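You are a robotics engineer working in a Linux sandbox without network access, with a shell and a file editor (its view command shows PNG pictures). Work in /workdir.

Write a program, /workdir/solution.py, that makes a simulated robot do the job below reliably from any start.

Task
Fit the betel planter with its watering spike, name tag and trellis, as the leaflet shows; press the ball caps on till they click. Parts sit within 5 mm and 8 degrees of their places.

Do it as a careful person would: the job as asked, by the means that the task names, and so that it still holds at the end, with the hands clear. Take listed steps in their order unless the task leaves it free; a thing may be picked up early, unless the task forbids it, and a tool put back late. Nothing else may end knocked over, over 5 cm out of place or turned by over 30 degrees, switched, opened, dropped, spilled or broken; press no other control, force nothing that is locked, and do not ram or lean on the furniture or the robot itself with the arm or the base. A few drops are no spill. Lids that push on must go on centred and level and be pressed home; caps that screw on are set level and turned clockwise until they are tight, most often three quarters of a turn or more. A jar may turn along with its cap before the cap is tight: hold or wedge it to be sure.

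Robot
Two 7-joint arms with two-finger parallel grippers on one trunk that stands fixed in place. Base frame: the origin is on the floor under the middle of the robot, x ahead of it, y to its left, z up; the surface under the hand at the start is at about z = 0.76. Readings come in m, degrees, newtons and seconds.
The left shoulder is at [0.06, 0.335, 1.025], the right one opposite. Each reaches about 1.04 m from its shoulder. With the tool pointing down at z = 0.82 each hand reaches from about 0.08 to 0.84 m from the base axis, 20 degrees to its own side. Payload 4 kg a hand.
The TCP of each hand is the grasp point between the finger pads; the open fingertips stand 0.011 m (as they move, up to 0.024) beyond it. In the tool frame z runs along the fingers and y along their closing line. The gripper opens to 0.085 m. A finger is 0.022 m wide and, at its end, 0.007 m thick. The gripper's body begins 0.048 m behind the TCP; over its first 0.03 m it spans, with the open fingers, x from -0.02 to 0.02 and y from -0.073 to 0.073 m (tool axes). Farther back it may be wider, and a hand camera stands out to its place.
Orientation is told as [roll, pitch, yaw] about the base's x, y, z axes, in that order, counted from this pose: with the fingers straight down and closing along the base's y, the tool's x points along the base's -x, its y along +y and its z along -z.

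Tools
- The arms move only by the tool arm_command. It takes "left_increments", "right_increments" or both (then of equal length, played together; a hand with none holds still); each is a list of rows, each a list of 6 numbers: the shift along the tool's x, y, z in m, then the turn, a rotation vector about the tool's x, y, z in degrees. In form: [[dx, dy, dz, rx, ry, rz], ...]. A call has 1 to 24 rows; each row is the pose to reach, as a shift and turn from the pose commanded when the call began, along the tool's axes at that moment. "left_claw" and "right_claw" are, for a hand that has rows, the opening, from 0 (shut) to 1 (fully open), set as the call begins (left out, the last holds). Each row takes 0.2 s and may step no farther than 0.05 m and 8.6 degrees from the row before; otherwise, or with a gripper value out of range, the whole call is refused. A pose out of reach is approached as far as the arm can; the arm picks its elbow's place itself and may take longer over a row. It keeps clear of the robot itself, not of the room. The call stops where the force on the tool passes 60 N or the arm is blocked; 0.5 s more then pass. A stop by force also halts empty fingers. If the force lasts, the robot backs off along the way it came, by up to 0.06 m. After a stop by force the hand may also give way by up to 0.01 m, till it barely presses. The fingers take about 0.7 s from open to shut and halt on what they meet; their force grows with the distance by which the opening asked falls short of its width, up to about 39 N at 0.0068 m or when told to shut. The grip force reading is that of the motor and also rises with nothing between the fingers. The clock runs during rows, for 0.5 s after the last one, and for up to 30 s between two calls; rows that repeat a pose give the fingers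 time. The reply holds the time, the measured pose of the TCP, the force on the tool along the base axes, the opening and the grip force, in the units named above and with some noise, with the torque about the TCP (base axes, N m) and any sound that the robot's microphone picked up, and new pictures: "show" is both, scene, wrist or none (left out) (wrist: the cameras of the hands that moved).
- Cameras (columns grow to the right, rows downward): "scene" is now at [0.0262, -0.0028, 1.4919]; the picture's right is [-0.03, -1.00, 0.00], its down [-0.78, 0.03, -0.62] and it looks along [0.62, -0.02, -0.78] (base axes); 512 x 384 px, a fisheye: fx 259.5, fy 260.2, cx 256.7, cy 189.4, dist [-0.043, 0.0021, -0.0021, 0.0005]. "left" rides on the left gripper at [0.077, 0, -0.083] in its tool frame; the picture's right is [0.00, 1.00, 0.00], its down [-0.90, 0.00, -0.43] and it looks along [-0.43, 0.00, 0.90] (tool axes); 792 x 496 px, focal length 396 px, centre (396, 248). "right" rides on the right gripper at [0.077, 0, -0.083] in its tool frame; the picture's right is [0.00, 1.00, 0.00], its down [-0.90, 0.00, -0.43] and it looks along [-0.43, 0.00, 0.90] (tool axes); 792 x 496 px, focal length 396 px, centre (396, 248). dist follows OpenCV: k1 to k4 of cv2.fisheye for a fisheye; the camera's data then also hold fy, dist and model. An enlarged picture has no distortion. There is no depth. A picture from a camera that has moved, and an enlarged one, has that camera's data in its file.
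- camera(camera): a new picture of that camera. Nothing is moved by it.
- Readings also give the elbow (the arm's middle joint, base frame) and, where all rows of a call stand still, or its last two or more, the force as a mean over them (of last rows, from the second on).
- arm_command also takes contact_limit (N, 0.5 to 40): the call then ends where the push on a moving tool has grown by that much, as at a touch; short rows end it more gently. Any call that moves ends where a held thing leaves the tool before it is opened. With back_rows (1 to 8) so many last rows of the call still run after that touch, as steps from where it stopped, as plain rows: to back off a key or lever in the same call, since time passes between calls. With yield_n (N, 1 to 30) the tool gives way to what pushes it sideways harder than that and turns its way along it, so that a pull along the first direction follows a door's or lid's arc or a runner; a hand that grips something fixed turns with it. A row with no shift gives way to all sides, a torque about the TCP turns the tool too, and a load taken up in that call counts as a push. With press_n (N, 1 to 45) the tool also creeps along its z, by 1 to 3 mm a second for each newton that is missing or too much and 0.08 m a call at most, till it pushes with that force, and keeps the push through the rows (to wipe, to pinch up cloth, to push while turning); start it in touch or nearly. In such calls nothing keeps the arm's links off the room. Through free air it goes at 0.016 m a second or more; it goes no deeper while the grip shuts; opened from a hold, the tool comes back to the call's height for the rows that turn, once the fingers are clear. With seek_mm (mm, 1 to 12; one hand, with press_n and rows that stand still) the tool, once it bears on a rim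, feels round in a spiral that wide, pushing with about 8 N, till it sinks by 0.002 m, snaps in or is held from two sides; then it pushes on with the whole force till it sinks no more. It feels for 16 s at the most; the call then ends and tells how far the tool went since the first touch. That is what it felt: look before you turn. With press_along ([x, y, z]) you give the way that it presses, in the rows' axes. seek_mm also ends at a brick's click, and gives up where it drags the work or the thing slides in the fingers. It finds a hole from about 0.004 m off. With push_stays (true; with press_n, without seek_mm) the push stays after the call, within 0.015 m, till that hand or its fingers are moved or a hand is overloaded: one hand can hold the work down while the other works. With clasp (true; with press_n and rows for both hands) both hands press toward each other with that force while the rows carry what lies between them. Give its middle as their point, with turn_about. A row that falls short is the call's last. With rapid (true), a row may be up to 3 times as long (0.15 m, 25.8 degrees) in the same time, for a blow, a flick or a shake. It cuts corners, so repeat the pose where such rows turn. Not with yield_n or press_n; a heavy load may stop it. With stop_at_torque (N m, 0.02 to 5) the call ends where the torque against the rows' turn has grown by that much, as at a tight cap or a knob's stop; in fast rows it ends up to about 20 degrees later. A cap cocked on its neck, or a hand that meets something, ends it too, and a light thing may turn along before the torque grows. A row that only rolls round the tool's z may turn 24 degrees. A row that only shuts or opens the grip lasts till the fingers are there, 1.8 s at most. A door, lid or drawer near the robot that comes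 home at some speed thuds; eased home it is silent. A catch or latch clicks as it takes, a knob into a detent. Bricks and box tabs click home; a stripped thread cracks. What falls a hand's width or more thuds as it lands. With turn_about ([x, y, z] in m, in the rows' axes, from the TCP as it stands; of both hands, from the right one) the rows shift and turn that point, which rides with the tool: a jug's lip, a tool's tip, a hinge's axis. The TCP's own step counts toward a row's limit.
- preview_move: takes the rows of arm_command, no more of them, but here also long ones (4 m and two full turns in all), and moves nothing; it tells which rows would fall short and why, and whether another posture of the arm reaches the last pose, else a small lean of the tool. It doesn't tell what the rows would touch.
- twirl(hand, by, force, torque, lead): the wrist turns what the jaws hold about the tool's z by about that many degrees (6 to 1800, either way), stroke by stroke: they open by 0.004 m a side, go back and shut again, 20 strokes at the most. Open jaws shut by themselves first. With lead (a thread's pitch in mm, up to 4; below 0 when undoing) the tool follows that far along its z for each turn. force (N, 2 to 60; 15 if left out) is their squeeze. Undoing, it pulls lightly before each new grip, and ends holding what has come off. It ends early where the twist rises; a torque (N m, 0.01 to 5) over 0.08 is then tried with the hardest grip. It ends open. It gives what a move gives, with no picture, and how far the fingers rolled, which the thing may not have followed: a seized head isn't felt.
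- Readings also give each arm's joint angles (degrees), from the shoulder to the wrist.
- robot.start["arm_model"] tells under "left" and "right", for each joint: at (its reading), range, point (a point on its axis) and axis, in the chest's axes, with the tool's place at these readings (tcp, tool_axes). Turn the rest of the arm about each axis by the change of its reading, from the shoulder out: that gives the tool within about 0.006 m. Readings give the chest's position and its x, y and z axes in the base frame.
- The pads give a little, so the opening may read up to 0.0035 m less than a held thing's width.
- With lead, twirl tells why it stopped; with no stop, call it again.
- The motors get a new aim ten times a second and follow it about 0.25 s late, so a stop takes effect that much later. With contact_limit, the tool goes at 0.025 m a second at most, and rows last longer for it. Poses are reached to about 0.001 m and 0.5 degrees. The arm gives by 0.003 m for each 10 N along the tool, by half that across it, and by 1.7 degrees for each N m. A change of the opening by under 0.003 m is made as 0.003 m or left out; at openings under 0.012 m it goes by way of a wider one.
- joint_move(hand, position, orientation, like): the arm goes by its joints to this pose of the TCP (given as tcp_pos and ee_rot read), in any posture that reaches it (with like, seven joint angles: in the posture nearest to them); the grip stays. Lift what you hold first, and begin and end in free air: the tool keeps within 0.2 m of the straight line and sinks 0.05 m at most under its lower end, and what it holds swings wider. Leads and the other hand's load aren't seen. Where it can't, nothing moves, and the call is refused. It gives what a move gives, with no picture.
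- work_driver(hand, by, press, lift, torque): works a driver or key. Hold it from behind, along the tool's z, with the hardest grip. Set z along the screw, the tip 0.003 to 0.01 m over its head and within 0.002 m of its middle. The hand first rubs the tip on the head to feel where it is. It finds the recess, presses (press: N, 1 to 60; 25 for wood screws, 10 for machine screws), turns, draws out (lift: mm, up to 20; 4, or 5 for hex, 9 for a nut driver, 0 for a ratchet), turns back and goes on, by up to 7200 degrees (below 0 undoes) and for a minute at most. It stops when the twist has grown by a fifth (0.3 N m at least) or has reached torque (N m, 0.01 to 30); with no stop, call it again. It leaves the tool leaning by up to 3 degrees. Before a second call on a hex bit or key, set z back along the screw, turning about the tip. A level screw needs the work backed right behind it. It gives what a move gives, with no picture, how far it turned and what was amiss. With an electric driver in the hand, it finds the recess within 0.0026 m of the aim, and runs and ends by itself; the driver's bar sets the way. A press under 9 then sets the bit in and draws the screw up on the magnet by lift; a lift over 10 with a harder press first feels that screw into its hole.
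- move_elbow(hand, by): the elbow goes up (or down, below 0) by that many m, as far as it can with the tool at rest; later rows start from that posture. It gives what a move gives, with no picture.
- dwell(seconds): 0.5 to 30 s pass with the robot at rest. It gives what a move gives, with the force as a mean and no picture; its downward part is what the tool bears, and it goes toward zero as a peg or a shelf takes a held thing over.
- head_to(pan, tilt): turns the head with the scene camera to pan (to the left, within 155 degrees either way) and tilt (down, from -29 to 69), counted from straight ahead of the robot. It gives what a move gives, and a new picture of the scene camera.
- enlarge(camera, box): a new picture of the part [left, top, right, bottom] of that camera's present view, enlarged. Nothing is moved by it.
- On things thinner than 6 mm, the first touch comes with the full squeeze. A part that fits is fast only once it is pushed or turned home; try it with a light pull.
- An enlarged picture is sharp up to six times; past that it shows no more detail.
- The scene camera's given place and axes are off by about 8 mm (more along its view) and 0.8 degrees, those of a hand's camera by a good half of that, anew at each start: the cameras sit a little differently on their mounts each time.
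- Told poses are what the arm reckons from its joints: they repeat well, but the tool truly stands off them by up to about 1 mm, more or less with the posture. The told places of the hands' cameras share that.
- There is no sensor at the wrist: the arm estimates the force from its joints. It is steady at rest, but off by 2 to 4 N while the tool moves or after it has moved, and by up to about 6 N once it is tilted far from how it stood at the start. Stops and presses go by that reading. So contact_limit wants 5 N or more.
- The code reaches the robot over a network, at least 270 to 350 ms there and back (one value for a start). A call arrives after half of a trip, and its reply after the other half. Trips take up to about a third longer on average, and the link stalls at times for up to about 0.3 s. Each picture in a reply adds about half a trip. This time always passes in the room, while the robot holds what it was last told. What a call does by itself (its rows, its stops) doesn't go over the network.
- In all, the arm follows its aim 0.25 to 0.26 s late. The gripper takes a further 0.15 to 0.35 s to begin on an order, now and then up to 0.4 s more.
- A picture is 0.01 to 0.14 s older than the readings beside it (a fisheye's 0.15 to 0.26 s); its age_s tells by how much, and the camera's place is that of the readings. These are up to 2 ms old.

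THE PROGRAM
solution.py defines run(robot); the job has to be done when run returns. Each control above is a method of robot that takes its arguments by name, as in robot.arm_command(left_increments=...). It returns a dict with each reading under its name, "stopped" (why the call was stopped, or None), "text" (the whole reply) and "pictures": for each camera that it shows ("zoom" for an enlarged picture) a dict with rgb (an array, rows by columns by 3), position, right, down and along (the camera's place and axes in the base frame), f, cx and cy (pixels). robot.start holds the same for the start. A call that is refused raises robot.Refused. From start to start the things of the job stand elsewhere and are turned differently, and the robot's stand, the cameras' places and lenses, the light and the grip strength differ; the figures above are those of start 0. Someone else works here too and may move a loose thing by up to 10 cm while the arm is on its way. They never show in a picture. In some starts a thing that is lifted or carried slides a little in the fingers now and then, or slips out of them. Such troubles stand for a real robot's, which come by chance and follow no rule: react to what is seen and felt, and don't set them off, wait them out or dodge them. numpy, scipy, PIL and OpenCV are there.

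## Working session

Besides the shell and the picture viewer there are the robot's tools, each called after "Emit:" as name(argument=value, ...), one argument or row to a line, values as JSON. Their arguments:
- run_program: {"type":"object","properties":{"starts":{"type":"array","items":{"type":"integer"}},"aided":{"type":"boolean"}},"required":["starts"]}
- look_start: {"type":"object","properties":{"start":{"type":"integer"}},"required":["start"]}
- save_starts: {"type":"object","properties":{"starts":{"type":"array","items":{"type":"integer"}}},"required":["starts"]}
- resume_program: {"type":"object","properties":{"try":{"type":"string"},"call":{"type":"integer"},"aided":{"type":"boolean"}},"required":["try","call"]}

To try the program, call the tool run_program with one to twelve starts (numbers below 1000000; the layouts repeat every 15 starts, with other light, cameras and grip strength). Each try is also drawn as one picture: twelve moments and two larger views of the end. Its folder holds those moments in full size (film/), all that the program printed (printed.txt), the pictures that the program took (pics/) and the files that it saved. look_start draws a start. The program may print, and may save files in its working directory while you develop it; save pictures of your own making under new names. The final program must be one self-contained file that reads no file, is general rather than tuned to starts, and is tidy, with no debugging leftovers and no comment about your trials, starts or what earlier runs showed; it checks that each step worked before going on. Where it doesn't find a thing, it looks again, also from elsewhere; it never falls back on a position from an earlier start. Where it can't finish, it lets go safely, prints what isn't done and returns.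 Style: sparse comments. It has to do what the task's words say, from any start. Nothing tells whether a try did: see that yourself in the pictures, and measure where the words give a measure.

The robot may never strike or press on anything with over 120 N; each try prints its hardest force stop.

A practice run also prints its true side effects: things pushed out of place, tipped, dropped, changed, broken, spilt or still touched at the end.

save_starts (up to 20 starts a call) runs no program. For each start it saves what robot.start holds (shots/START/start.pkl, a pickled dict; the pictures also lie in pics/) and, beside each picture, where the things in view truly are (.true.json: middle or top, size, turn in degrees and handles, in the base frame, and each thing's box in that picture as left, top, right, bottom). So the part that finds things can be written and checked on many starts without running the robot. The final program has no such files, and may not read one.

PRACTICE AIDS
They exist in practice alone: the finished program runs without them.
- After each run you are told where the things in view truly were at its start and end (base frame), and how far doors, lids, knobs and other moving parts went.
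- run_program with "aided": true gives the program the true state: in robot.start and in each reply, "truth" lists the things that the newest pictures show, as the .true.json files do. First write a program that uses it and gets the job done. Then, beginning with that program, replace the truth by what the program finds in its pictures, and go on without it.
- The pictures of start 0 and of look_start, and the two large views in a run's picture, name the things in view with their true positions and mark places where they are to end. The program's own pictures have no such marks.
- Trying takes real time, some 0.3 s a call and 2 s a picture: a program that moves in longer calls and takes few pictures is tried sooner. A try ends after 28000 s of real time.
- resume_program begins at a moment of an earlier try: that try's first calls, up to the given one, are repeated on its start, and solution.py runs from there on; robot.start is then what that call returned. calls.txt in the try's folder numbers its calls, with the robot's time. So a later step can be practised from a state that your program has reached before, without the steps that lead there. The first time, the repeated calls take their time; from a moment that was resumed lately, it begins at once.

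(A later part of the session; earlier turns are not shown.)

```bash
cd /workdir && cat runs/015_start4/log.txt | cut -c1-170; tail -32 runs/015_start0/log.txt | cut -c1-170
```

```text
[  2     2s] travel right 3 [ -74.  -18.    9.   26.   -6.  -14. -154.] [-58.   1. -13.  95.   1.  78. -10.]
[  5    13s] POSTURE OFF [ 9. -0.  9.  0. -0. -0.  0.]
[  5    13s] travel left 3 [  15.   -3.   54.  -13.  -14.    0. -210.] [-20.  21.  -8.  72.   7.  84. -59.]
[  9    26s] travel left 1 [-11.  -2. -19.  10.   0. -29.  62.] [-30.  20. -27.  82.   7.  56.   4.]
[ 11    31s] travel left 1 [-46.  -6. -56.  47. -14. -60.  19.] [-75.  14. -82. 129.  -7.  -5.  23.]
[ 13    36s] travel left 2 [ 91.  12.  61. -57.  27.  68. -58.] [ 16.  26. -20.  72.  24.  64. -39.]
[ 16    42s] travel left 2 [-15.   9.   0. -14. -18.  23. 102.] [  2.  35. -18.  58.   6.  87.  63.]
[ 19    50s] travel left 1 [-59. -33.   7.  38.  -6.  -9. -72.] [-58.   1. -13.  95.   1.  78. -10.]
[ 20    55s] travel right 1 [ 29.  20.  -5. -24.   6.   6. -49.] [-20.  21.  -8.  72.   7.  84. -58.]
[ 22    59s] travel right 1 [-12.  -1. -20.   9.   0. -28.  62.] [-30.  20. -27.  81.   7.  56.   4.]
[ 24    63s] travel right 1 [-46.  -6. -57.  47. -13. -60.  19.] [-75.  14. -82. 129.  -7.  -5.  23.]
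[ 26    68s] travel right 2 [ 92.  12.  62. -57.  27.  69. -59.] [ 16.  26. -20.  72.  24.  64. -39.]
[ 29    74s] travel right 2 [-15.   9.   0. -14. -18.  23. 102.] [  2.  35. -18.  58.   6.  87.  63.]
[ 32    82s] calibration [ 0.   -1.89 -5.18  5.48  0.72  0.26 -0.75  0.72 -4.88  1.4  -0.99  0.64 -2.25] 0.32 32
[ 32    82s] find planter [(np.float64(0.74), array([634.23,  57.65, 817.38]), array([0., 0., 1.]))]
[ 32    82s] find rack [(np.float64(0.71), array([ 622.07, -233.76,  782.68]), array([0., 0., 1.]))]
[ 32    82s] find rung [(np.float64(0.91), array([ 552.28, -238.01,  782.14]), array([-0.03, -0.  ,  1.  ])), (np.float64(0.89), array([ 612.08, -234.3 ,  782.14]), array
[ 32    82s] find long cane [(np.float64(0.88), array([716.02, 414.66, 839.94]), array([-0.,  0.,  1.])), (np.float64(0.83), array([712.28, 329.98, 839.4 ]), array([-0., 
[ 32    82s] find short cane [(np.float64(0.87), array([622.28, 334.02, 812.53]), array([-0., -0.,  1.])), (np.float64(0.84), array([626.1 , 418.72, 812.59]), array([ 0.,
[ 32    82s] find tag [(np.float64(0.81), array([ 691.16, -289.92,  807.13]), array([-0.02,  0.01,  1.  ]))]
[ 32    82s] find spike [(np.float64(0.92), array([ 700.94, -358.07,  802.16]), array([-0.,  0.,  1.]))]
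[ 32    82s] find cap [(np.float64(0.87), array([579.16, 241.98, 779.88]), array([ 0.07,  0.98, -0.17])), (np.float64(0.83), array([573.56, 386.77, 779.1 ]), array([-0.89
[ 32    82s] leaflet [0.85 0.03 0.76] [ 0.84 -0.03 -0.54]
[ 32    82s] plan spike 2.45 right tilt -30.0 [ 0.25 -0.43 -0.86]
[ 33   108s] travel right 1 [ 15.   7.  21.  19.  27. -29.  25.] [17. 42.  3. 77. 33. 58. 87.]
[ 35   111s] before taking 0.93 [ 0.16 -0.29  0.16] 0.3
[ 37   113s] before taking 0.94 [ 0.21 -0.44 -0.05] 0.31
[ 39   118s] gap 35.9 36.0
[ 41   120s] in hand 0.74 foot [ 0.69 -0.35 -0.03] turn [ 0.26  0.48 -0.12]
[ 41   120s] place [ 0.44 -0.24 -0.86] 1.06
[ 41   120s] sights [array([-52., -10.,  -0.]), array([-52.,  70.,   0.])] [91. 73.]
[ 41   120s] travel right 3 [ 46.   8.  16. -22. -18.  15.   7.] [59. 53. 18. 54. 16. 68. 96.]
[ 45   128s] in hand 0.69 foot [-2.12  0.23  0.02] turn [-0.38 -4.14  0.18]
[ 47   131s] in hand 0.67 foot [ 4.04 -0.13  4.72] turn [ 0.17 12.19 -0.09]
[ 47   131s] measure planter 0.73 [0.24 0.21 0.03] [-0.08  0.05 -0.08]
[ 49   133s] in hand 0.68 foot [-4.61  0.08 -4.35] turn [  0.01 -12.41  -0.02]
[ 51   138s] in hand 0.72 foot [ 1.34 -0.03 -0.94] turn [-0.02  1.88  0.01]
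[ 51   138s] INSERT spike high 0.64 aside 1.55 [ 0.39 -0.04  0.75]
[ 54   141s] SEATED spike 0.92 0.4 0.45
[ 55   143s] travel right 4 [ -48.  -36.  -34.   62.   42.  -24. -196.] [  4.  25. -23.  97.  58.  54. -95.]
[ 60   158s] travel right 2 [-69.  15. -42.  -1. -46. -18. 135.] [-65.  39. -66.  96.  12.  36.  40.]
[ 63   168s] travel right 1 [ 56.   6.  48. -51.   2.  44. -45.] [ -9.  45. -18.  45.  14.  80.  -6.]
[ 65   172s] plan tag 3.5 right tilt 45.0 [ 0.05 -0.72 -0.7 ]
[ 66   175s] travel right 2 [  43.   23.   36.  -12.   13.   17. -106.] [  34.   68.   18.   33.   26.   98. -111.]
[ 69   182s] before taking 0.89 [-1.25 -0.18 -0.04] 0.81
[ 71   184s] before taking 0.9 [-1.28 -1.01 -0.33] 1.19
[ 73   189s] gap 3.9 4.0
[ 75   191s] in hand 0.72 foot [-0.76  0.7   0.39] turn [-0.89  0.24  0.33]
[ 75   191s] place [ 0.6   0.37 -0.71] 1.28
[ 75   191s] sights [array([-52.,   9.,   0.]), array([-16., -51.,  40.])] [66. 42.]
[ 75   191s] travel right 2 [ 32. -35.   4.  66. -10. -89.  78.] [ 62.  29.  23. 111.  17.  -2. -33.]
[ 78   200s] in hand 0.74 foot [-0.97  0.05  0.6 ] turn [-0.27 -0.61  0.24]
[ 80   202s] in hand 0.73 foot [-2.31  0.01  1.06] turn [ 0.19 -0.56 -0.23]
[ 80   202s] measure planter 0.76 [ 0.4  -0.45  0.21] [ 0.12 -0.16  0.05]
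[ 82   205s] in hand 0.72 foot [-0.03 -0.03  0.05] turn [-0.06  0.01  0.05]
[ 84   209s] in hand 0.67 foot [ 0.51 -0.08 -0.14] turn [ 0.18  0.34 -0.02]
[ 84   209s] INSERT tag high -0.59 aside 0.55 [-0.12  0.31 -0.82]
[ 87   212s] SEATED tag 0.87 -0.04 0.79
[ 88   215s] travel right 1 [-46.  -7. -44. -16.  41.  64. -67.] [ 10.  24. -24.  99.  59.  54. -96.]
[ 90   219s] travel right 2 [-72.  14. -44.  -1. -48. -19. 137.] [-61.  38. -66.  98.   9.  34.  41.]
[ 93   229s] travel right 1 [ 56.   6.  46. -49.   6.  44. -49.] [ -4.  43. -19.  49.  15.  78.  -7.]
[ 95   233s] plan long cane 0.75 left tilt 15.0 [ 0.26  0.   -0.97]
[ 95   233s] travel right 1 [-54. -41.   7.  46. -14.   0.  -3.] [-58.   1. -13.  95.   1.  78. -10.]
[ 97   239s] travel left 1 [ 42.  36. -14. -24.  16. -20.  -1.] [-12.  37. -22.  72.  17.  59. -11.]
[ 99   242s] before taking 0.83 [-0.34 -0.14 -0.05] 0.07
[101   244s] before taking 0.88 [-0.27 -0.39 -0.14] 0.1
[103   249s] gap 16.8 17.0
[105   251s] in hand 0.83 foot [ 0.34 -0.86 -0.24] turn [0.5  0.09 0.13]
[105   251s] place [ 0.22 -0.14 -0.97] 0.15
[105   251s] sights [array([17., 30., -0.]), array([ 17., -50.,   0.])] [12. 17.]
[105   251s] travel left 1 [ 16.   4.  -6. -21.  -0.  17.  16.] [  6.  47. -25.  49.  16.  73.   5.]
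[107   254s] in hand 0.83 foot [ 0.12  0.11 -0.19] turn [-0.06 -0.07 -0.02]
[109   256s] in hand 0.81 foot [-0.08 -0.03  0.22] turn [0.   0.09 0.  ]
[109   256s] measure planter 0.75 [-0.64  0.58  0.81] [-0.11  0.23 -0.18]
[111   258s] in hand 0.82 foot [ 0.09  0.09 -0.15] turn [-0.04 -0.04 -0.01]
[113   262s] in hand 0.79 foot [-0.2  -0.05 -0.22] turn [ 0.03 -0.18  0.01]
[113   262s] INSERT long cane high 0.05 aside 0.73 [ 0.15  0.18 -0.15]
[116   265s] SEATED long cane 0.85 1.25 0.6
[117   267s] travel left 2 [-69.  -4. -40.  39.  -4. -34.  38.] [-61.  39. -63.  95.  10.  36.  41.]
[120   272s] travel left 2 [  67.  -12.   40.    1.   50.   19. -137.] [  7.  26. -23.  95.  58.  54. -94.]
[123   282s] travel left 2 [-13.  21.   4. -54. -44.  28.  88.] [ -6.  47. -17.  41.  14.  81.  -6.]
[126   289s] plan long cane 0.75 left tilt 15.0 [ 0.23  0.13 -0.97]
[127   292s] travel left 1 [ -4.  -8.   6.  26.   2. -19. -29.] [-10.  39. -13.  67.  17.  63. -36.]
[129   294s] before taking 0.82 [-0.06 -0.04 -0.01] 0.18
[131   296s] before taking 0.86 [ 0.12 -0.01  0.25] 0.16
[133   301s] gap 16.8 17.0
[135   303s] in hand 0.81 foot [ 0.09 -0.94  0.24] turn [0.59 0.04 0.16]
[135   303s] place [ 0.22 -0.14 -0.97] 0.21
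[135   303s] sights [array([18., 30., -0.]), array([ 17., -50.,   0.])] [12. 17.]
[135   303s] travel left 2 [ 20. -10. -19.  10.   2.   2.  24.] [ 11.  33. -28.  75.  18.  61. -10.]
[138   308s] in hand 0.8 foot [0.21 0.1  0.27] turn [-0.08  0.16 -0.02]
[140   310s] in hand 0.82 foot [-0.16 -0.04 -0.01] turn [ 0.01 -0.06  0.  ]
[140   310s] measure planter 0.75 [ 0.11 -0.18 -0.34] [ 0.11 -0.24  0.25]
[142   312s] in hand 0.8 foot [ 0.07  0.11 -0.15] turn [-0.06 -0.03 -0.02]
[144   315s] in hand 0.82 foot [-0.57 -0.1  -0.22] turn [ 0.07 -0.4   0.02]
[144   315s] INSERT long cane high -0.14 aside 0.49 [ 0.5   0.39 -0.15]
[147   319s] SEATED long cane 0.85 1.48 0.41
[148   321s] travel left 2 [-82.  10. -37.  15.  -3. -23.  52.] [-67.  41. -65.  92.  14.  37.  38.]
[151   327s] travel left 2 [113. -11. 112.   3.  -0.  -1. -97.] [ 46.  30.  48.  96.  12.  36. -58.]
[154   335s] travel left 1 [-58.  18. -64. -58.   0.  47.  54.] [-12.  48. -16.  37.  12.  83.  -4.]
[156   339s] plan rung 2.55 right tilt 15.0 [-0.   -0.26 -0.97]
[156   339s] travel left 1 [-45. -47.   4.  58. -12.  -5.  -5.] [-58.   1. -13.  95.   1.  78. -10.]
[158   346s] travel right 2 [  75.   44.   11.  -28.   12.   -6. -101.] [  22.   46.    3.   68.   13.   72. -110.]
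[161   353s] before taking 0.91 [-0.53 -0.31 -0.73] 0.5
[163   354s] before taking 0.94 [-0.46 -0.36 -0.81] 0.63
[165   360s] gap 21.8 22.0
[167   361s] in hand 0.81 foot [-1.49 -0.04  2.39] turn [0.06 1.13 0.44]
[167   361s] place [ 0.21  0.12 -0.97] 1.08
[167   361s] sights [array([-18.,  30.,  -0.]), array([ 18., -30.,   0.])] [38. 37.]
[167   361s] sights [array([-18.,  30.,  -0.]), array([ 18., -30.,   0.]), array([-87., -11.,  -0.]), array([-51., -71.,   0.])] [ 0.  0. 29. 29.]
[167   361s] travel right 2 [ 11.   1. -26. -34.   8.  17.  94.] [ 31.  48. -20.  39.  19.  81. -14.]
[170   369s] in hand 0.88 foot [-0.04  0.04 -0.3 ] turn [0.08 0.12 0.03]
[172   371s] in hand 0.87 foot [ 0.03 -0.1  -0.25] turn [ 0.16 -0.18  0.09]
[174   374s] in hand 0.86 foot [-0.1   0.07  0.82] turn [-0.01  0.57 -0.05]
[176   376s] in hand 0.85 foot [ 0.02 -0.   -0.23] turn [ 0.1  -0.07 -0.  ]
[176   376s] measure long cane 0.85 [ 0.13 -0.57  0.18] [-0.17  0.33 -0.  ]
[176   376s] measure long cane 0.86 [ 0.15 -0.12  0.26] [-0.18  0.05 -0.  ]
[178   378s] in hand 0.88 foot [ 0.08 -0.07 -0.68] turn [ 0.09 -0.46  0.05]
[180   382s] in hand 0.83 foot [-0.32  0.01  0.34] turn [ 0.02  0.88 -0.07]
[180   382s] INSERT rung high 0.1 aside 0.91 [-0.57 -0.34 -1.13]
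[183   386s] SEATED rung 0.9 -0.47 1.09
[184   388s] travel right 2 [-11. -28.  -7.  64.  41. -23. -91.] [  16.   17.  -27.  109.   58.   55. -103.]
[187   394s] travel right 2 [-88.  20. -55.   0. -44. -22. 140.] [-70.  36. -79. 110.  13.  32.  38.]
[190   404s] travel right 1 [ 66.  -3.  54. -41.   2.  38. -49.] [ -4.  32. -24.  69.  15.  70. -11.]
[192   409s] plan short cane 1.51 left tilt 15.0 [ 0.23 -0.13 -0.97]
[192   409s] travel right 1 [-54. -31.  11.  26. -14.   9.   1.] [-58.   1. -13.  95.   1.  78. -10.]
[194   415s] travel left 1 [ 27.  32. -24.  -4.  13. -30.  33.] [-29.  33. -34.  91.  14.  48.  23.]
[196   418s] before taking 0.8 [-0.33 -0.31  0.1 ] 0.22
[198   420s] before taking 0.84 [-0.13 -0.33  0.05] 0.2
[200   425s] gap 16.8 17.0
[202   427s] in hand 0.77 foot [-0.12 -0.76 -0.02] turn [0.75 0.24 0.2 ]
[202   427s] place [ 0.25 -0.08 -0.97] 0.99
[202   427s] sights [array([ 9., 34., -0.]), array([ -9., -34.,   0.])] [39. 40.]
[202   427s] travel left 1 [ 35.   6.  10. -53.   0.  41. -30.] [ 11.  44. -20.  38.  15.  85.  -8.]
[204   431s] in hand 0.79 foot [ 0.42  0.18 -0.56] turn [-0.24 -0.1  -0.06]
[206   433s] in hand 0.81 foot [-0.15  0.08  0.19] turn [-0.06  0.05 -0.02]
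[206   433s] measure long cane 0.8 [-0.37  0.31 -0.7 ] [-0.03 -0.23  0.  ]
[208   435s] in hand 0.78 foot [-0.34 -0.17  0.28] turn [ 0.1  -0.04  0.03]
[210   438s] in hand 0.77 foot [-1.14 -0.05 -0.44] turn [ 0.04 -0.9   0.01]
[210   438s] INSERT short cane high 0.24 aside 1.54 [-0.02  0.21 -0.12]
[213   442s] SEATED short cane 0.8 -1.02 0.92
[214   444s] travel left 2 [-94.  -5. -60.  68.  -1. -51.  50.] [-79.  37. -79. 109.  15.  33.  37.]
[217   450s] travel left 2 [  86.  -20.   53.    1.   44.   21. -140.] [   7.   16.  -26.  110.   58.   53. -102.]
[220   460s] travel left 2 [-18.  16.   5. -41. -45.  16.  93.] [-13.  32. -22.  68.  14.  70.  -9.]
[223   468s] plan short cane 0.81 left tilt 15.0 [ 0.22  0.13 -0.97]
[224   470s] travel left 1 [ -1.  -3.   9.  23.   5. -22. -30.] [-13.  29. -13.  91.  18.  48. -39.]
[226   473s] before taking 0.77 [ 0.17 -0.3   0.31] 0.17
[228   474s] before taking 0.84 [ 0.26 -0.25  0.93] 0.2
[230   480s] gap 16.8 17.0
[232   481s] in hand 0.76 foot [-0.37 -0.55  1.22] turn [0.71 0.42 0.19]
[232   481s] place [ 0.22 -0.14 -0.97] 0.24
[232   481s] sights [array([-17.,  50.,  -0.]), array([-52., -10.,   0.])] [37. 36.]
[232   481s] travel left 1 [ 20.  -9. -20. -18.  -4.  28.  29.] [  9.  26. -30.  72.  14.  71.  -7.]
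[234   485s] in hand 0.79 foot [ 0.07  0.1  -0.01] turn [-0.13  0.02 -0.04]
[236   487s] in hand 0.77 foot [ 0.07  0.04 -0.08] turn [-0.05 -0.   -0.01]
[236   487s] measure long cane 0.84 [-0.19  0.2  -0.74] [-0.04 -0.04  0.  ]
[238   489s] in hand 0.76 foot [-0.13 -0.13  0.2 ] turn [0.09 0.03 0.02]
[240   492s] in hand 0.76 foot [-1.39  0.04 -0.41] turn [-0.04 -1.01 -0.01]
[240   492s] INSERT short cane high -0.2 aside 1.77 [-0.27 -0.02 -0.06]
[243   495s] SEATED short cane 0.82 0.58 0.75
[244   498s] travel left 2 [-100.    7.  -47.   41.   -6.  -41.   54.] [-85.  36. -75. 107.  10.  33.  42.]
[247   504s] travel left 2 [  84.  -19.   51.    2.   48.   18. -143.] [  -1.   17.  -24.  109.   58.   52. -100.]
[250   514s] travel left 2 [-16.  16.   6. -43. -46.  18.  93.] [-20.  34. -20.  66.  13.  71.  -7.]
[253   521s] plan rung 3.25 right tilt 30.0 [-0.01  0.5  -0.87]
[253   521s] travel left 1 [-39. -32.   7.  30. -11.   8.  -3.] [-58.   1. -13.  95.   1.  78. -10.]
[255   527s] travel right 2 [ 12.  50. -43.  -7.   8. -22. 101.] [-42.  51. -52.  89.   9.  57.  91.]
[258   534s] before taking 0.91 [ 0.14  0.32 -0.88] 0.98
[260   536s] before taking 0.94 [-0.14  0.43 -0.37] 3.05
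[262   542s] gap 21.8 22.0
[264   543s] in hand 0.86 foot [-0.    0.04  0.19] turn [-0.4  -0.09  0.15]
[264   543s] place [ 0.43  0.25 -0.87] 0.92
[264   543s] sights [array([-18.,  30.,   0.]), array([ 18., -30.,  -0.])] [43. 43.]
[264   543s] sights [array([-18.,  30.,   0.]), array([ 18., -30.,  -0.]), array([-87., -10.,   0.]), array([-52., -70.,  40.])] [ 0.  0. 32. 33.]
[264   543s] travel right 3 [  61.  -20.   24.  -28.   14.    6. -107.] [ 26.  34. -25.  62.  24.  59. -21.]
[268   553s] in hand 0.88 foot [-0.25  0.04  0.58] turn [-0.17  0.23  0.  ]
[270   555s] in hand 0.84 foot [-0.23  0.06  0.18] turn [0.28 0.34 0.07]
[272   558s] in hand 0.86 foot [ 0.31 -0.05 -0.  ] turn [ 0.12 -0.46  0.08]
[274   561s] in hand 0.85 foot [ 0.06  0.04 -0.22] turn [-0.16 -0.12 -0.12]
[274   561s] measure short cane 0.88 [ 0.44 -0.96 -0.01] [-0.13  0.23 -0.  ]
[274   561s] measure short cane 0.86 [ 0.32 -0.74 -0.16] [ 0.67 -0.53  0.  ]
[276   563s] in hand 0.87 foot [-0.19 -0.1   0.34] turn [-0.12  0.37  0.03]
[278   566s] in hand 0.84 foot [ 0.05  0.04 -0.33] turn [ 0.14 -0.15  0.02]
[278   566s] INSERT rung high 0.38 aside 1.14 [ 0.02 -0.28 -0.9 ]
[281   569s] SEATED rung 0.9 0.48 0.82
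[282   572s] travel right 2 [ -5. -19.  -7.  50.  37.  -2. -91.] [  17.   11.  -31.  117.   57.   55. -107.]
[285   578s] travel right 3 [-101.   21.  -57.    1.  -52.  -24.  154.] [-83.  32. -86. 118.   4.  31.  47.]
[289   590s] travel right 2 [ 76.  -7.  59. -37.   9.  34. -58.] [ -7.  25. -27.  82.  14.  65. -12.]
[292   595s] plan cap 5.09 left tilt 90.0 [-0.01 -0.17 -0.99]
[292   595s] travel right 1 [-51. -23.  13.  13. -12.  14.   1.] [-58.   1. -13.  95.   1.  78. -10.]
[293   601s] POSTURE OFF [ 8. -0.  8.  0. -0. -0.  0.]
[294   603s] travel left 2 [ 40.  39. -19. -12.   9. -19. -88.] [-15.  41. -28.  83.  10.  60. -98.]
[297   610s] before taking 0.84 [ 2.15 -0.71 -0.74] 1.14
[299   611s] before taking 0.87 [ 2.37 -0.92 -1.61] 2.89
[301   617s] gap 22.2 22.6
[303   618s] in hand 0.59 foot [ 1.44 -0.09 -1.08] turn [ 0.02  0.47 -0.18]
[303   618s] place [ 0.71 -0.7  -0.01] 1.28
[303   618s] sights [array([-32.,  81.,   0.]), array([-82.,  31.,  -0.])] [16. 17.]
[303   618s] travel left 2 [ -17.   -7.    2.   32.   51. -118.   83.] [-26.  36. -20. 117.  61. -64. -18.]
[306   627s] in hand 0.67 foot [-0.85  0.12  0.69] turn [ 0.   -1.78 -0.17]
[308   630s] in hand 0.64 foot [-1.16 -0.19  0.65] turn [-0.03 -4.03  0.43]
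[308   630s] measure short cane 0.64 [-0.31  0.91 -0.75] [-0.02 -0.08  0.  ]
[310   632s] in hand 0.57 foot [ 0.03  0.1  -0.17] turn [-0.01 -0.07  0.15]
[312   635s] in hand 0.72 foot [ 0.97 -0.11 -0.7 ] turn [ 0.01  3.26 -0.23]
[312   635s] INSERT cap high 2.35 aside 0.93 [-0.99  1.58  1.4 ]
[313   638s] stopped stopped in row 11 (left hand): the force on the tool changed by as much as was asked; the commanded pose now lies on the row's line, as far along as 
[313   638s] press 14 [ 686.7  107.7 1065.8] []
[314   642s] press 20 [ 686.2  106.9 1064. ] []
[315   644s]    heard: snap
[315   644s] press 26 [ 686.   106.2 1056.4] ['heard: snap']
[318   648s] SEATED cap 0.19 -2.24 1.26
[318   648s] FAILED the cap does not sit in its place
[319   650s]    heard: pop, thud, thud
[319   650s] travel left 2 [-11. -15. -29. -30. -55. 111.  47.] [-31.  36. -50.  91.  -3.  35.  49.]
[322   658s] travel left 2 [  58.  -10.   25.  -10.   55.   31. -133.] [ 27.  25. -26.  81.  53.  66. -84.]
[325   667s] FAILED the left arm cannot go there: no free way
[326   671s] travel left 2 [-60.  11. -28.   9. -54. -30. 132.] [-31.  36. -50.  91.  -3.  35.  49.]
[329   680s] travel left 2 [  58.  -10.   24.   -9.   55.   31. -133.] [ 27.  25. -26.  81.  53.  66. -84.]
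[332   689s] FAILED the left arm cannot go there: no free way
[333   693s] travel left 2 [-60.  11. -27.   9. -54. -30. 132.] [-31.  36. -50.  91.  -3.  35.  49.]
[336   702s] travel left 2 [  59.  -11.   25.   -9.   54.   31. -132.] [ 27.  25. -26.  81.  53.  66. -84.]
[339   712s] FAILED the left arm cannot go there: no free way
[340   716s] travel left 2 [-60.  11. -27.   9. -54. -30. 132.] [-31.  36. -50.  91.  -3.  35.  49.]
[343   724s] travel left 2 [  58.  -10.   25.  -10.   55.   31. -133.] [ 27.  25. -26.  81.  53.  66. -84.]
[346   734s] FAILED the left arm cannot go there: no free way
[347   738s] travel left 2 [-59.  11. -26.  10. -54. -30. 132.] [-31.  36. -50.  91.  -3.  35.  49.]
[350   747s] travel left 2 [  58.  -10.   24.  -10.   55.   31. -133.] [ 27.  25. -26.  81.  53.  66. -84.]
[353   756s] FAILED the left arm cannot go there: no free way
[ 49   134s] INSERT spike high 0.51 aside 0.86 [0.18 0.58 0.64]
[ 52   138s] SEATED spike 0.86 0.69 1.1
[ 53   140s] travel right 2 [ -11.  -39.   -0.   42.   28.    7. -107.] [  -2.   -3.  -31.  130.   49.   53. -107.]
[ 56   148s] travel right 2 [-123.   58.  -87.   -3.   -9.   -7.  121.] [-121.   55. -114.  127.   39.   46.   14.]
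[ 59   157s] travel right 2 [ 88. -44.  93. -28. -34.  13. -17.] [-33.  10. -22. 100.   5.  59.  -2.]
[ 62   163s] plan tag 3.3 right tilt -45.0 [ 0.07 -0.72 -0.7 ]
[ 63   167s] travel right 1 [ 53.  42.  21. -34.  41.  21.  60.] [20. 53. -1. 66. 46. 80. 57.]
[ 65   171s] before taking 0.88 [-0.54 -3.4   1.11] 1.34
[ 67   172s] before taking 0.9 [-0.62 -5.7   0.54] 1.65
[ 69   178s] gap 3.9 4.0
[ 71   179s] in hand 0.85 foot [2.23 0.17 1.94] turn [0.7  0.82 0.66]
[ 71   179s] place [-0.36  0.62 -0.69] 1.46
[ 71   179s] sights [array([-30., -18.,  -0.])] [64.]
[ 71   179s] travel right 2 [ -32.   11.  -54.  -10.  -45.   10. -139.] [-19.  64. -55.  58.   3.  85. -78.]
[ 74   190s] in hand 0.84 foot [-0.33  0.09  1.32] turn [-0.42 -3.82 -0.52]
[ 74   190s] measure planter 0.77 [-1.23  1.12 -0.27] [0.04 0.14 0.13]
[ 76   192s] in hand 0.86 foot [ 1.62 -0.26 -4.8 ] turn [-0.19  2.18 -0.96]
[ 77   195s] stopped stopped in row 6 (right hand): the force on the tool changed by as much as was asked; the commanded pose now lies on the row's line, as far along as 
[ 78   195s] in hand 0.84 foot [ 4.08  0.05 -3.49] turn [0.04 1.38 0.02]
[ 78   195s] INSERT tag high 38.32 aside 4.9 [ 1.37 -2.9  38.04]
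[ 80   196s] in hand 0.75 foot [ 0.41 -0.08  0.16] turn [-0.05 -1.6  -0.22]
[ 80   196s] FAILED the tag cannot be brought to its place
[ 81   196s] in hand 0.74 foot [ 0.42 -0.01 -1.07] turn [-0.01  1.34 -0.04]
[ 81   196s] FAILED the tag cannot be brought to its place
[ 82   196s] in hand 0.75 foot [-0.36 -0.02  0.94] turn [ 0.01 -1.44  0.  ]
[ 82   196s] FAILED the tag cannot be brought to its place
[ 83   196s] in hand 0.76 foot [-0.44 -0.    0.63] turn [-0.03 -0.21 -0.04]
[ 83   196s] FAILED the tag cannot be brought to its place
[ 84   196s] in hand 0.75 foot [ 0.6   0.03 -1.54] turn [0.03 2.02 0.02]
[ 84   196s] FAILED the tag cannot be brought to its place
[ 85   196s] in hand 0.75 foot [-0.11 -0.04  0.19] turn [ 0.02 -0.08 -0.05]
[ 85   196s] FAILED the tag cannot be brought to its place
```

```bash
cd /workdir && wc -l src/*.py dev/*.py && cat src/a_geometry.py src/b_shapes.py
```

```text
   79 src/a_geometry.py
  198 src/b_shapes.py
  289 src/c_vision.py
  200 src/d_arm.py
  471 src/e_job.py
   55 src/z_dev.py
   58 dev/ba.py
   57 dev/base.py
    6 dev/build.py
    9 dev/e1.py
   10 dev/e10.py
   23 dev/e2.py
   15 dev/e3.py
   14 dev/e4.py
   20 dev/e5.py
   13 dev/e6.py
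   33 dev/e7.py
   12 dev/e8.py
   24 dev/e9.py
  102 dev/kin.py
   54 dev/load.py
   17 dev/mont.py
   29 dev/rect.py
   39 dev/shapefit.py
   21 dev/t1.py
   23 dev/t2.py
 1871 total
"""Fits the betel planter with its spike, tag and trellis, guided by the two hand cameras."""
import functools
import itertools

import cv2
import numpy as np
from scipy.optimize import least_squares
from scipy.spatial.transform import Rotation

MM = 0.001
DEG = np.pi / 180
EX, EY, UP = np.eye(3)
FINGERS_DOWN = np.diag([-1.0, 1.0, -1.0])


class Failed(Exception):
    """A step that did not work out."""


# ---------------------------------------------------------------- geometry

def norm(v):
    return np.sqrt(np.einsum('...i,...i', v, v))


def cross(a, b):
    return a[..., [1, 2, 0]] * b[..., [2, 0, 1]] - a[..., [2, 0, 1]] * b[..., [1, 2, 0]]


def unit(v):
    v = np.asarray(v, float)
    return v / np.maximum(norm(v), 1e-12)[..., None]


def turn(vector):
    return Rotation.from_rotvec(vector).as_matrix()


def rotvec(R):
    return Rotation.from_matrix(R).as_rotvec()


def frame(p=(0, 0, 0), R=np.eye(3)):
    T = np.eye(4)
    T[:3, :3], T[:3, 3] = R, p
    return T


def spin(degrees, axis=UP):
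    return frame(R=turn(axis * degrees * DEG))


def offset(x=0.0, y=0.0, z=0.0):
    return frame(np.array([x, y, z]) * MM)


def inv(T):
    return frame(-T[:3, :3].T @ T[:3, 3], T[:3, :3].T)


def apply(T, P):
    return np.asarray(P, float) @ T[:3, :3].T + T[:3, 3]


def shifted(T, d):
    T = np.array(T)
    T[..., :3, 3] += d
    return T


def angle(A, B):
    return norm(rotvec(A[:3, :3].T @ B[:3, :3])) / DEG


def hand_pose(p, heading, tilt):
    """Fingers down, then swung up by tilt toward heading; above zero tilt the camera is on top."""
    return frame(p) @ spin(heading + 180) @ spin(tilt, EY) @ frame(R=FINGERS_DOWN)


# ---------------------------------------------------------------- the things

GREEN, BAMBOO, YELLOW, CLAY, WOOD, HOLE, OTHER = range(7)


class Shape:
    """Upright frusta, each (colour, z0, z1, size at z0, size at z1, x, y) in mm.

    A size is a radius or the half sides of a rectangle. An opening is a thin piece of colour HOLE.
    """

    def __init__(self, *pieces):
        pieces = [p + (0, 0)[len(p) - 5:] for p in pieces]
        self.colour = np.array([p[0] for p in pieces])
        self.round = np.array([np.isscalar(p[3]) for p in pieces])
        self.z = np.array([p[1:3] for p in pieces]) * MM
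        self.size = np.array([[np.broadcast_to(s, 2) for s in p[3:5]] for p in pieces]) * MM
        self.xy = np.array([p[5:] for p in pieces]) * MM
        self.slope = (self.size[:, 1] - self.size[:, 0]) / np.diff(self.z)
        self.corners, self.faces = (np.array(a) for a in zip(*map(self._polytope, range(len(pieces)))))
        points = self.corners.reshape(-1, 3)
        self.centre = (points.min(0) + points.max(0)) / 2
        self.radius = norm(points - self.centre).max()

    def _polytope(self, i):
        a = np.arange(24) * 15 * DEG if self.round[i] else np.repeat(np.arange(4), 6) * 90 * DEG
        out = np.c_[np.cos(a), np.sin(a)]
        rim = out if self.round[i] else out + out[:, ::-1] * [-1, 1]
        corners = np.vstack([np.c_[self.xy[i] + rim * s, np.full(24, z)] for s, z in zip(self.size[i], self.z[i])])
        slope = out ** 2 @ self.slope[i]
        sides = np.c_[out, -slope, out @ self.xy[i] + out ** 2 @ self.size[i, 0] - slope * self.z[i, 0]]
        faces = np.vstack([sides, [0, 0, -1, -self.z[i, 0]], [0, 0, 1, self.z[i, 1]]])
        return corners, faces / norm(faces[:, :3])[:, None]

    def distance(self, P):
        z = P[:, 2, None]
        size = self.size[:, 0] + self.slope * (np.clip(z, *self.z.T) - self.z[:, 0])[..., None]
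        d = np.abs(P[:, None, :2] - self.xy)
        d = np.array([np.where(self.round, norm(d), d[..., 0]) - size[..., 0],
                      np.where(self.round, -1.0, d[..., 1] - size[..., 1]),
                      np.maximum(self.z[:, 0] - z, z - self.z[:, 1])])
        return (np.sqrt((np.maximum(d, 0) ** 2).sum(0)) + np.minimum(d.max(0), 0)).min(1)

    def cast(self, eye, rays, shrink):
        """Distance along each ray to the first piece, and its colour."""
        room = (self.faces[..., 3] - self.faces[..., :3] @ eye).astype('f4')[..., None] - shrink.astype('f4')
        rate = self.faces[..., :3].astype('f4') @ rays.T.astype('f4') + np.float32(1e-12)
        t = room / rate
        enter, leave = (t * (rate < 0)).max(1), np.where(rate > 0, t, np.inf).min(1)
        enter[enter >= leave] = np.inf
        return enter.min(0), self.colour[enter.argmin(0)]

    @functools.cache
    def samples(self, step):
        """Points and tangents on the rims and corners, and the (piece, height) of points for round pieces' limbs."""
        def shares(length, least, most):
            n = int(np.clip(length / step, least, most))
            return (np.arange(n) + 0.5) / n

        points, tangents, limbs = [], [], []
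        for i, corners in enumerate(self.corners):
            if self.round[i]:
                limbs += [(i, s * np.ptp(self.z[i])) for s in shares(np.ptp(self.z[i]), 1, 24)]
                for r, z in zip(self.size[i, :, 0], self.z[i]):
                    a = 2 * np.pi * shares(2 * np.pi * r, 8, 48)
                    points.append(np.c_[self.xy[i] + r * np.c_[np.cos(a), np.sin(a)], np.full(len(a), z)])
                    tangents.append(np.c_[-np.sin(a), np.cos(a), 0 * a])
            else:
                low, high = corners[::6].reshape(2, 4, 3)
                for a, b in zip([*low, *high, *low], [*np.roll(low, 1, 0), *np.roll(high, 1, 0), *high]):
                    points.append(a + np.outer(shares(norm(b - a), 1, 24), b - a))
                    tangents.append(np.tile(unit(b - a), (len(points[-1]), 1)))
        return np.vstack(points), np.vstack(tangents), np.array(limbs).reshape(-1, 2)

    def edges(self, eye, step):
        points, tangents, limbs = self.samples(step)
        i, height = np.tile(limbs[:, 0].astype(int), 2), np.tile(limbs[:, 1], 2)
        r, slope, to_eye = self.size[i, 0, 0], self.slope[i, 0], eye[:2] - self.xy[i]
        ratio = (r + slope * (eye[2] - self.z[i, 0])) / np.maximum(norm(to_eye), 1e-9)
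        a = np.arctan2(to_eye[:, 1], to_eye[:, 0]) + np.arccos(ratio.clip(-1, 1)) * np.repeat([1, -1], len(limbs))
        out, seen = np.c_[np.cos(a), np.sin(a)], np.abs(ratio) < 1
        return (np.vstack([points, np.c_[self.xy[i] + out * (r + slope * height)[:, None], self.z[i, 0] + height][seen]]),
                np.vstack([tangents, unit(np.c_[out * slope[:, None], np.ones(len(i))])[seen]]))


def rod(colour, z0, z1, size, x=0, y=0):
    return colour, z0, z1, size, size, x, y


def hole(z, size, x=0, y=0):
    return rod(HOLE, z - 0.05, z + 0.05, size, x, y)


def pin(z0, z1, x=0):
    return rod(GREEN, z0, z1 - 2, 4.5, x), (GREEN, z1 - 2, z1, 4.5, 3.5, x, 0)


SOCKET, SLOT, PEGS = (-36, -30), (34, -34), (-75, 75)
STAND_PEGS = (-85, 60), (0, 60), (-85, -30), (0, -30)
SHAPES = {
    'planter': Shape(
        (CLAY, 0, 74, (96, 51), (103, 57)), rod(OTHER, 74, 75, (98, 52)),
        *(rod(CLAY, 74, 82, (105, 4), 0, y) for y in (-56, 56)), *(rod(CLAY, 74, 82, (3.5, 52), x) for x in (-101.5, 101.5)),
        *(piece for x in PEGS for piece in (rod(GREEN, 75, 90, 9, x), *pin(90, 115, x))),
        rod(GREEN, 75, 80, 12.6, *SOCKET), hole(80, 8.6, *SOCKET),
        rod(GREEN, 75, 80.5, (9.5, 5.5), *SLOT), hole(80.5, (6.5, 2.5), *SLOT)),
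    'plant': Shape(rod(OTHER, 75, 105, 4, 0, 10), rod(OTHER, 105, 165, (45, 10), 0, 12),
                   (OTHER, 165, 187, (45, 10), (20, 8), 0, 14)),
    'rack': Shape(
        rod(OTHER, 0, 8, (150, 110)), *(rod(WOOD, 8, 18, (4, 55), x, -40) for x in (-50, 50)),
        rod(WOOD, 8, 45, 14.7, -60, 65), hole(45, 8.7, -60, 65), rod(WOOD, 8, 38, (12.5, 8.3), 60, 65)),
    'stand': Shape(rod(OTHER, 0, 8, (150, 110)), *(rod(OTHER, 8, 30, 4.5, *xy) for xy in STAND_PEGS)),
    'leaflet': Shape(rod(OTHER, 0, 320, (30, 230), 25)),
    'clutter': Shape(rod(OTHER, 0, 230, (150, 800), 150)),
    'unknown': Shape(rod(OTHER, 0, 210, (400, 800), 400)),
    'spike': Shape((CLAY, 0, 11, 4, 8), rod(CLAY, 11, 31, 8), (CLAY, 31, 44, 8, 18), rod(CLAY, 44, 68, 18), hole(68, 14.8)),
    'tag': Shape((YELLOW, 0, 8, (1.5, 2), (6, 2)), rod(YELLOW, 8, 52, (6, 2)), rod(YELLOW, 52, 78, (23, 2))),
    'long cane': Shape(rod(BAMBOO, 0, 110, 8.5), *pin(110, 143)),
    'short cane': Shape(rod(BAMBOO, 0, 70, 8.5), *pin(70, 89)),
    'rung': Shape(rod(BAMBOO, 0, 8, (95, 11)), *(hole(z, 5.4, x) for z in (0, 8) for x in PEGS)),
    'cap': Shape(rod(GREEN, 0, 12, 8.5), (GREEN, 12, 16, 8.5, 11.3), rod(GREEN, 16, 25.5, 11.3),
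                 (GREEN, 25.5, 31, 11.3, 4.5), hole(0, 5.2)),
}

# Per kind: its main colour, and the ways it can rest as (roll, tilt, the yaws to try).
LOOKS = {
    'planter': (CLAY, [(0, 0, range(0, 360, 8))]),
    'rack': (WOOD, [(0, 0, range(0, 360, 6))]),
    'spike': (CLAY, [(0, 0, [0]), (0, 180, [0]), (0, 75, range(0, 360, 20))]),
    'tag': (YELLOW, [(0, 0, range(0, 180, 12)), (90, 0, range(0, 360, 15))]),
    'long cane': (BAMBOO, [(0, 0, [0]), (0, 90, range(0, 360, 8))]),
    'short cane': (BAMBOO, [(0, 0, [0]), (0, 90, range(0, 360, 12))]),
    'rung': (BAMBOO, [(0, 0, range(0, 180, 6)), (90, 0, range(0, 180, 6))]),
    'cap': (GREEN, [(0, 0, [0]), (0, 180, [0]), (0, 92, range(0, 360, 30)), (0, 141, range(0, 360, 45))]),
}


class Thing:
    def __init__(self, kind, pose):
        self.kind, self.shape, self.pose = kind, SHAPES[kind], pose

    @property
    def centre(self):
        return apply(self.pose, self.shape.centre)

    @property
    def surface(self):
        return apply(self.pose, self.shape.edges(EX, 8 * MM)[0])


def cast(things, eye, rays, shrink):
    depth, colour = np.full(len(rays), np.inf), np.full(len(rays), OTHER)
    for thing in things:
        to = thing.centre - eye
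        near = np.flatnonzero(to @ to - np.maximum(rays @ to, 0) ** 2 < thing.shape.radius ** 2)
        if len(near):
            R = thing.pose[:3, :3]
            t, c = thing.shape.cast((eye - thing.pose[:3, 3]) @ R, rays[near] @ R, shrink[near])
            first = t < depth[near]
            depth[near[first]], colour[near[first]] = t[first], c[first]
    return depth, colour


def clearance(P, radius, things, table):
    """The free room round each ball; beyond 4 cm it is not told exactly."""
    room = P[..., 2] - table
    for thing in things:
        near = norm(P - thing.centre) - radius < thing.shape.radius + 0.04
        if near.any():
            room[near] = np.minimum(room[near], thing.shape.distance(apply(inv(thing.pose), P[near])))
    return room - radius


def finger_reach(gap):
    """How far the fingertips stand beyond the TCP."""
    return (np.sqrt(57.5 ** 2 - (gap / MM / 2 - 5.7) ** 2) - 33) * MM


def finger_balls(gap):
    """Both fingers and their linkage as balls (x, y, z, radius) in the tool frame."""
    y, z, swing = gap / MM / 2, finger_reach(gap) / MM, 0.68 - 0.8 * gap / 0.085
    heel, knuckle = np.array([y + 25.5, z - 51]), np.array([30.6 + 31.7 * np.cos(swing), 31.7 * np.sin(swing) - 83.5])
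    pivot, root = np.array([y + 7.5, z - 44.5]), np.array([13.2, -77.5])
    balls = [(x, y + 3.5, z - back, 3.5) for x in (-8, -2.7, 2.7, 8) for back in (3, 9, 15, 21, 27, 33)]
    balls += [(x, y + out, z - back, r) for x in (-6, 6) for out, back, r in ((8, 22, 5), (10, 33, 7), (17, 43, 8))]
    balls += [(x, *(heel + (knuckle - heel) * s), 9) for x in (-6, 6) for s in (0, 0.33, 0.67, 1)]
    balls += [(x, *(pivot + (root - pivot) * s), 7) for x in (-12, 0, 12) for s in (0, 0.3, 0.6)]
    balls = np.array(balls) * MM
    return np.vstack([balls, balls * [1, -1, 1, 1]])


# The palm, the wrist, and the camera with its housing.
BODY_BALLS = MM * np.array(
    [(0, y, -85, 24) for y in (-35, 35)] + [(0, 0, -100, 38), (0, 0, -125, 42)] + [(0, 0, -z, 50) for z in (165, 210, 255)]
    + [(-42, 0, -z, 28) for z in (92, 122)] + [(80, y, -85, 29) for y in (-8, 8)] + [(50, 0, -105, 22)]
    + [(56, y, -140, 35) for y in (-24, 24)])
```

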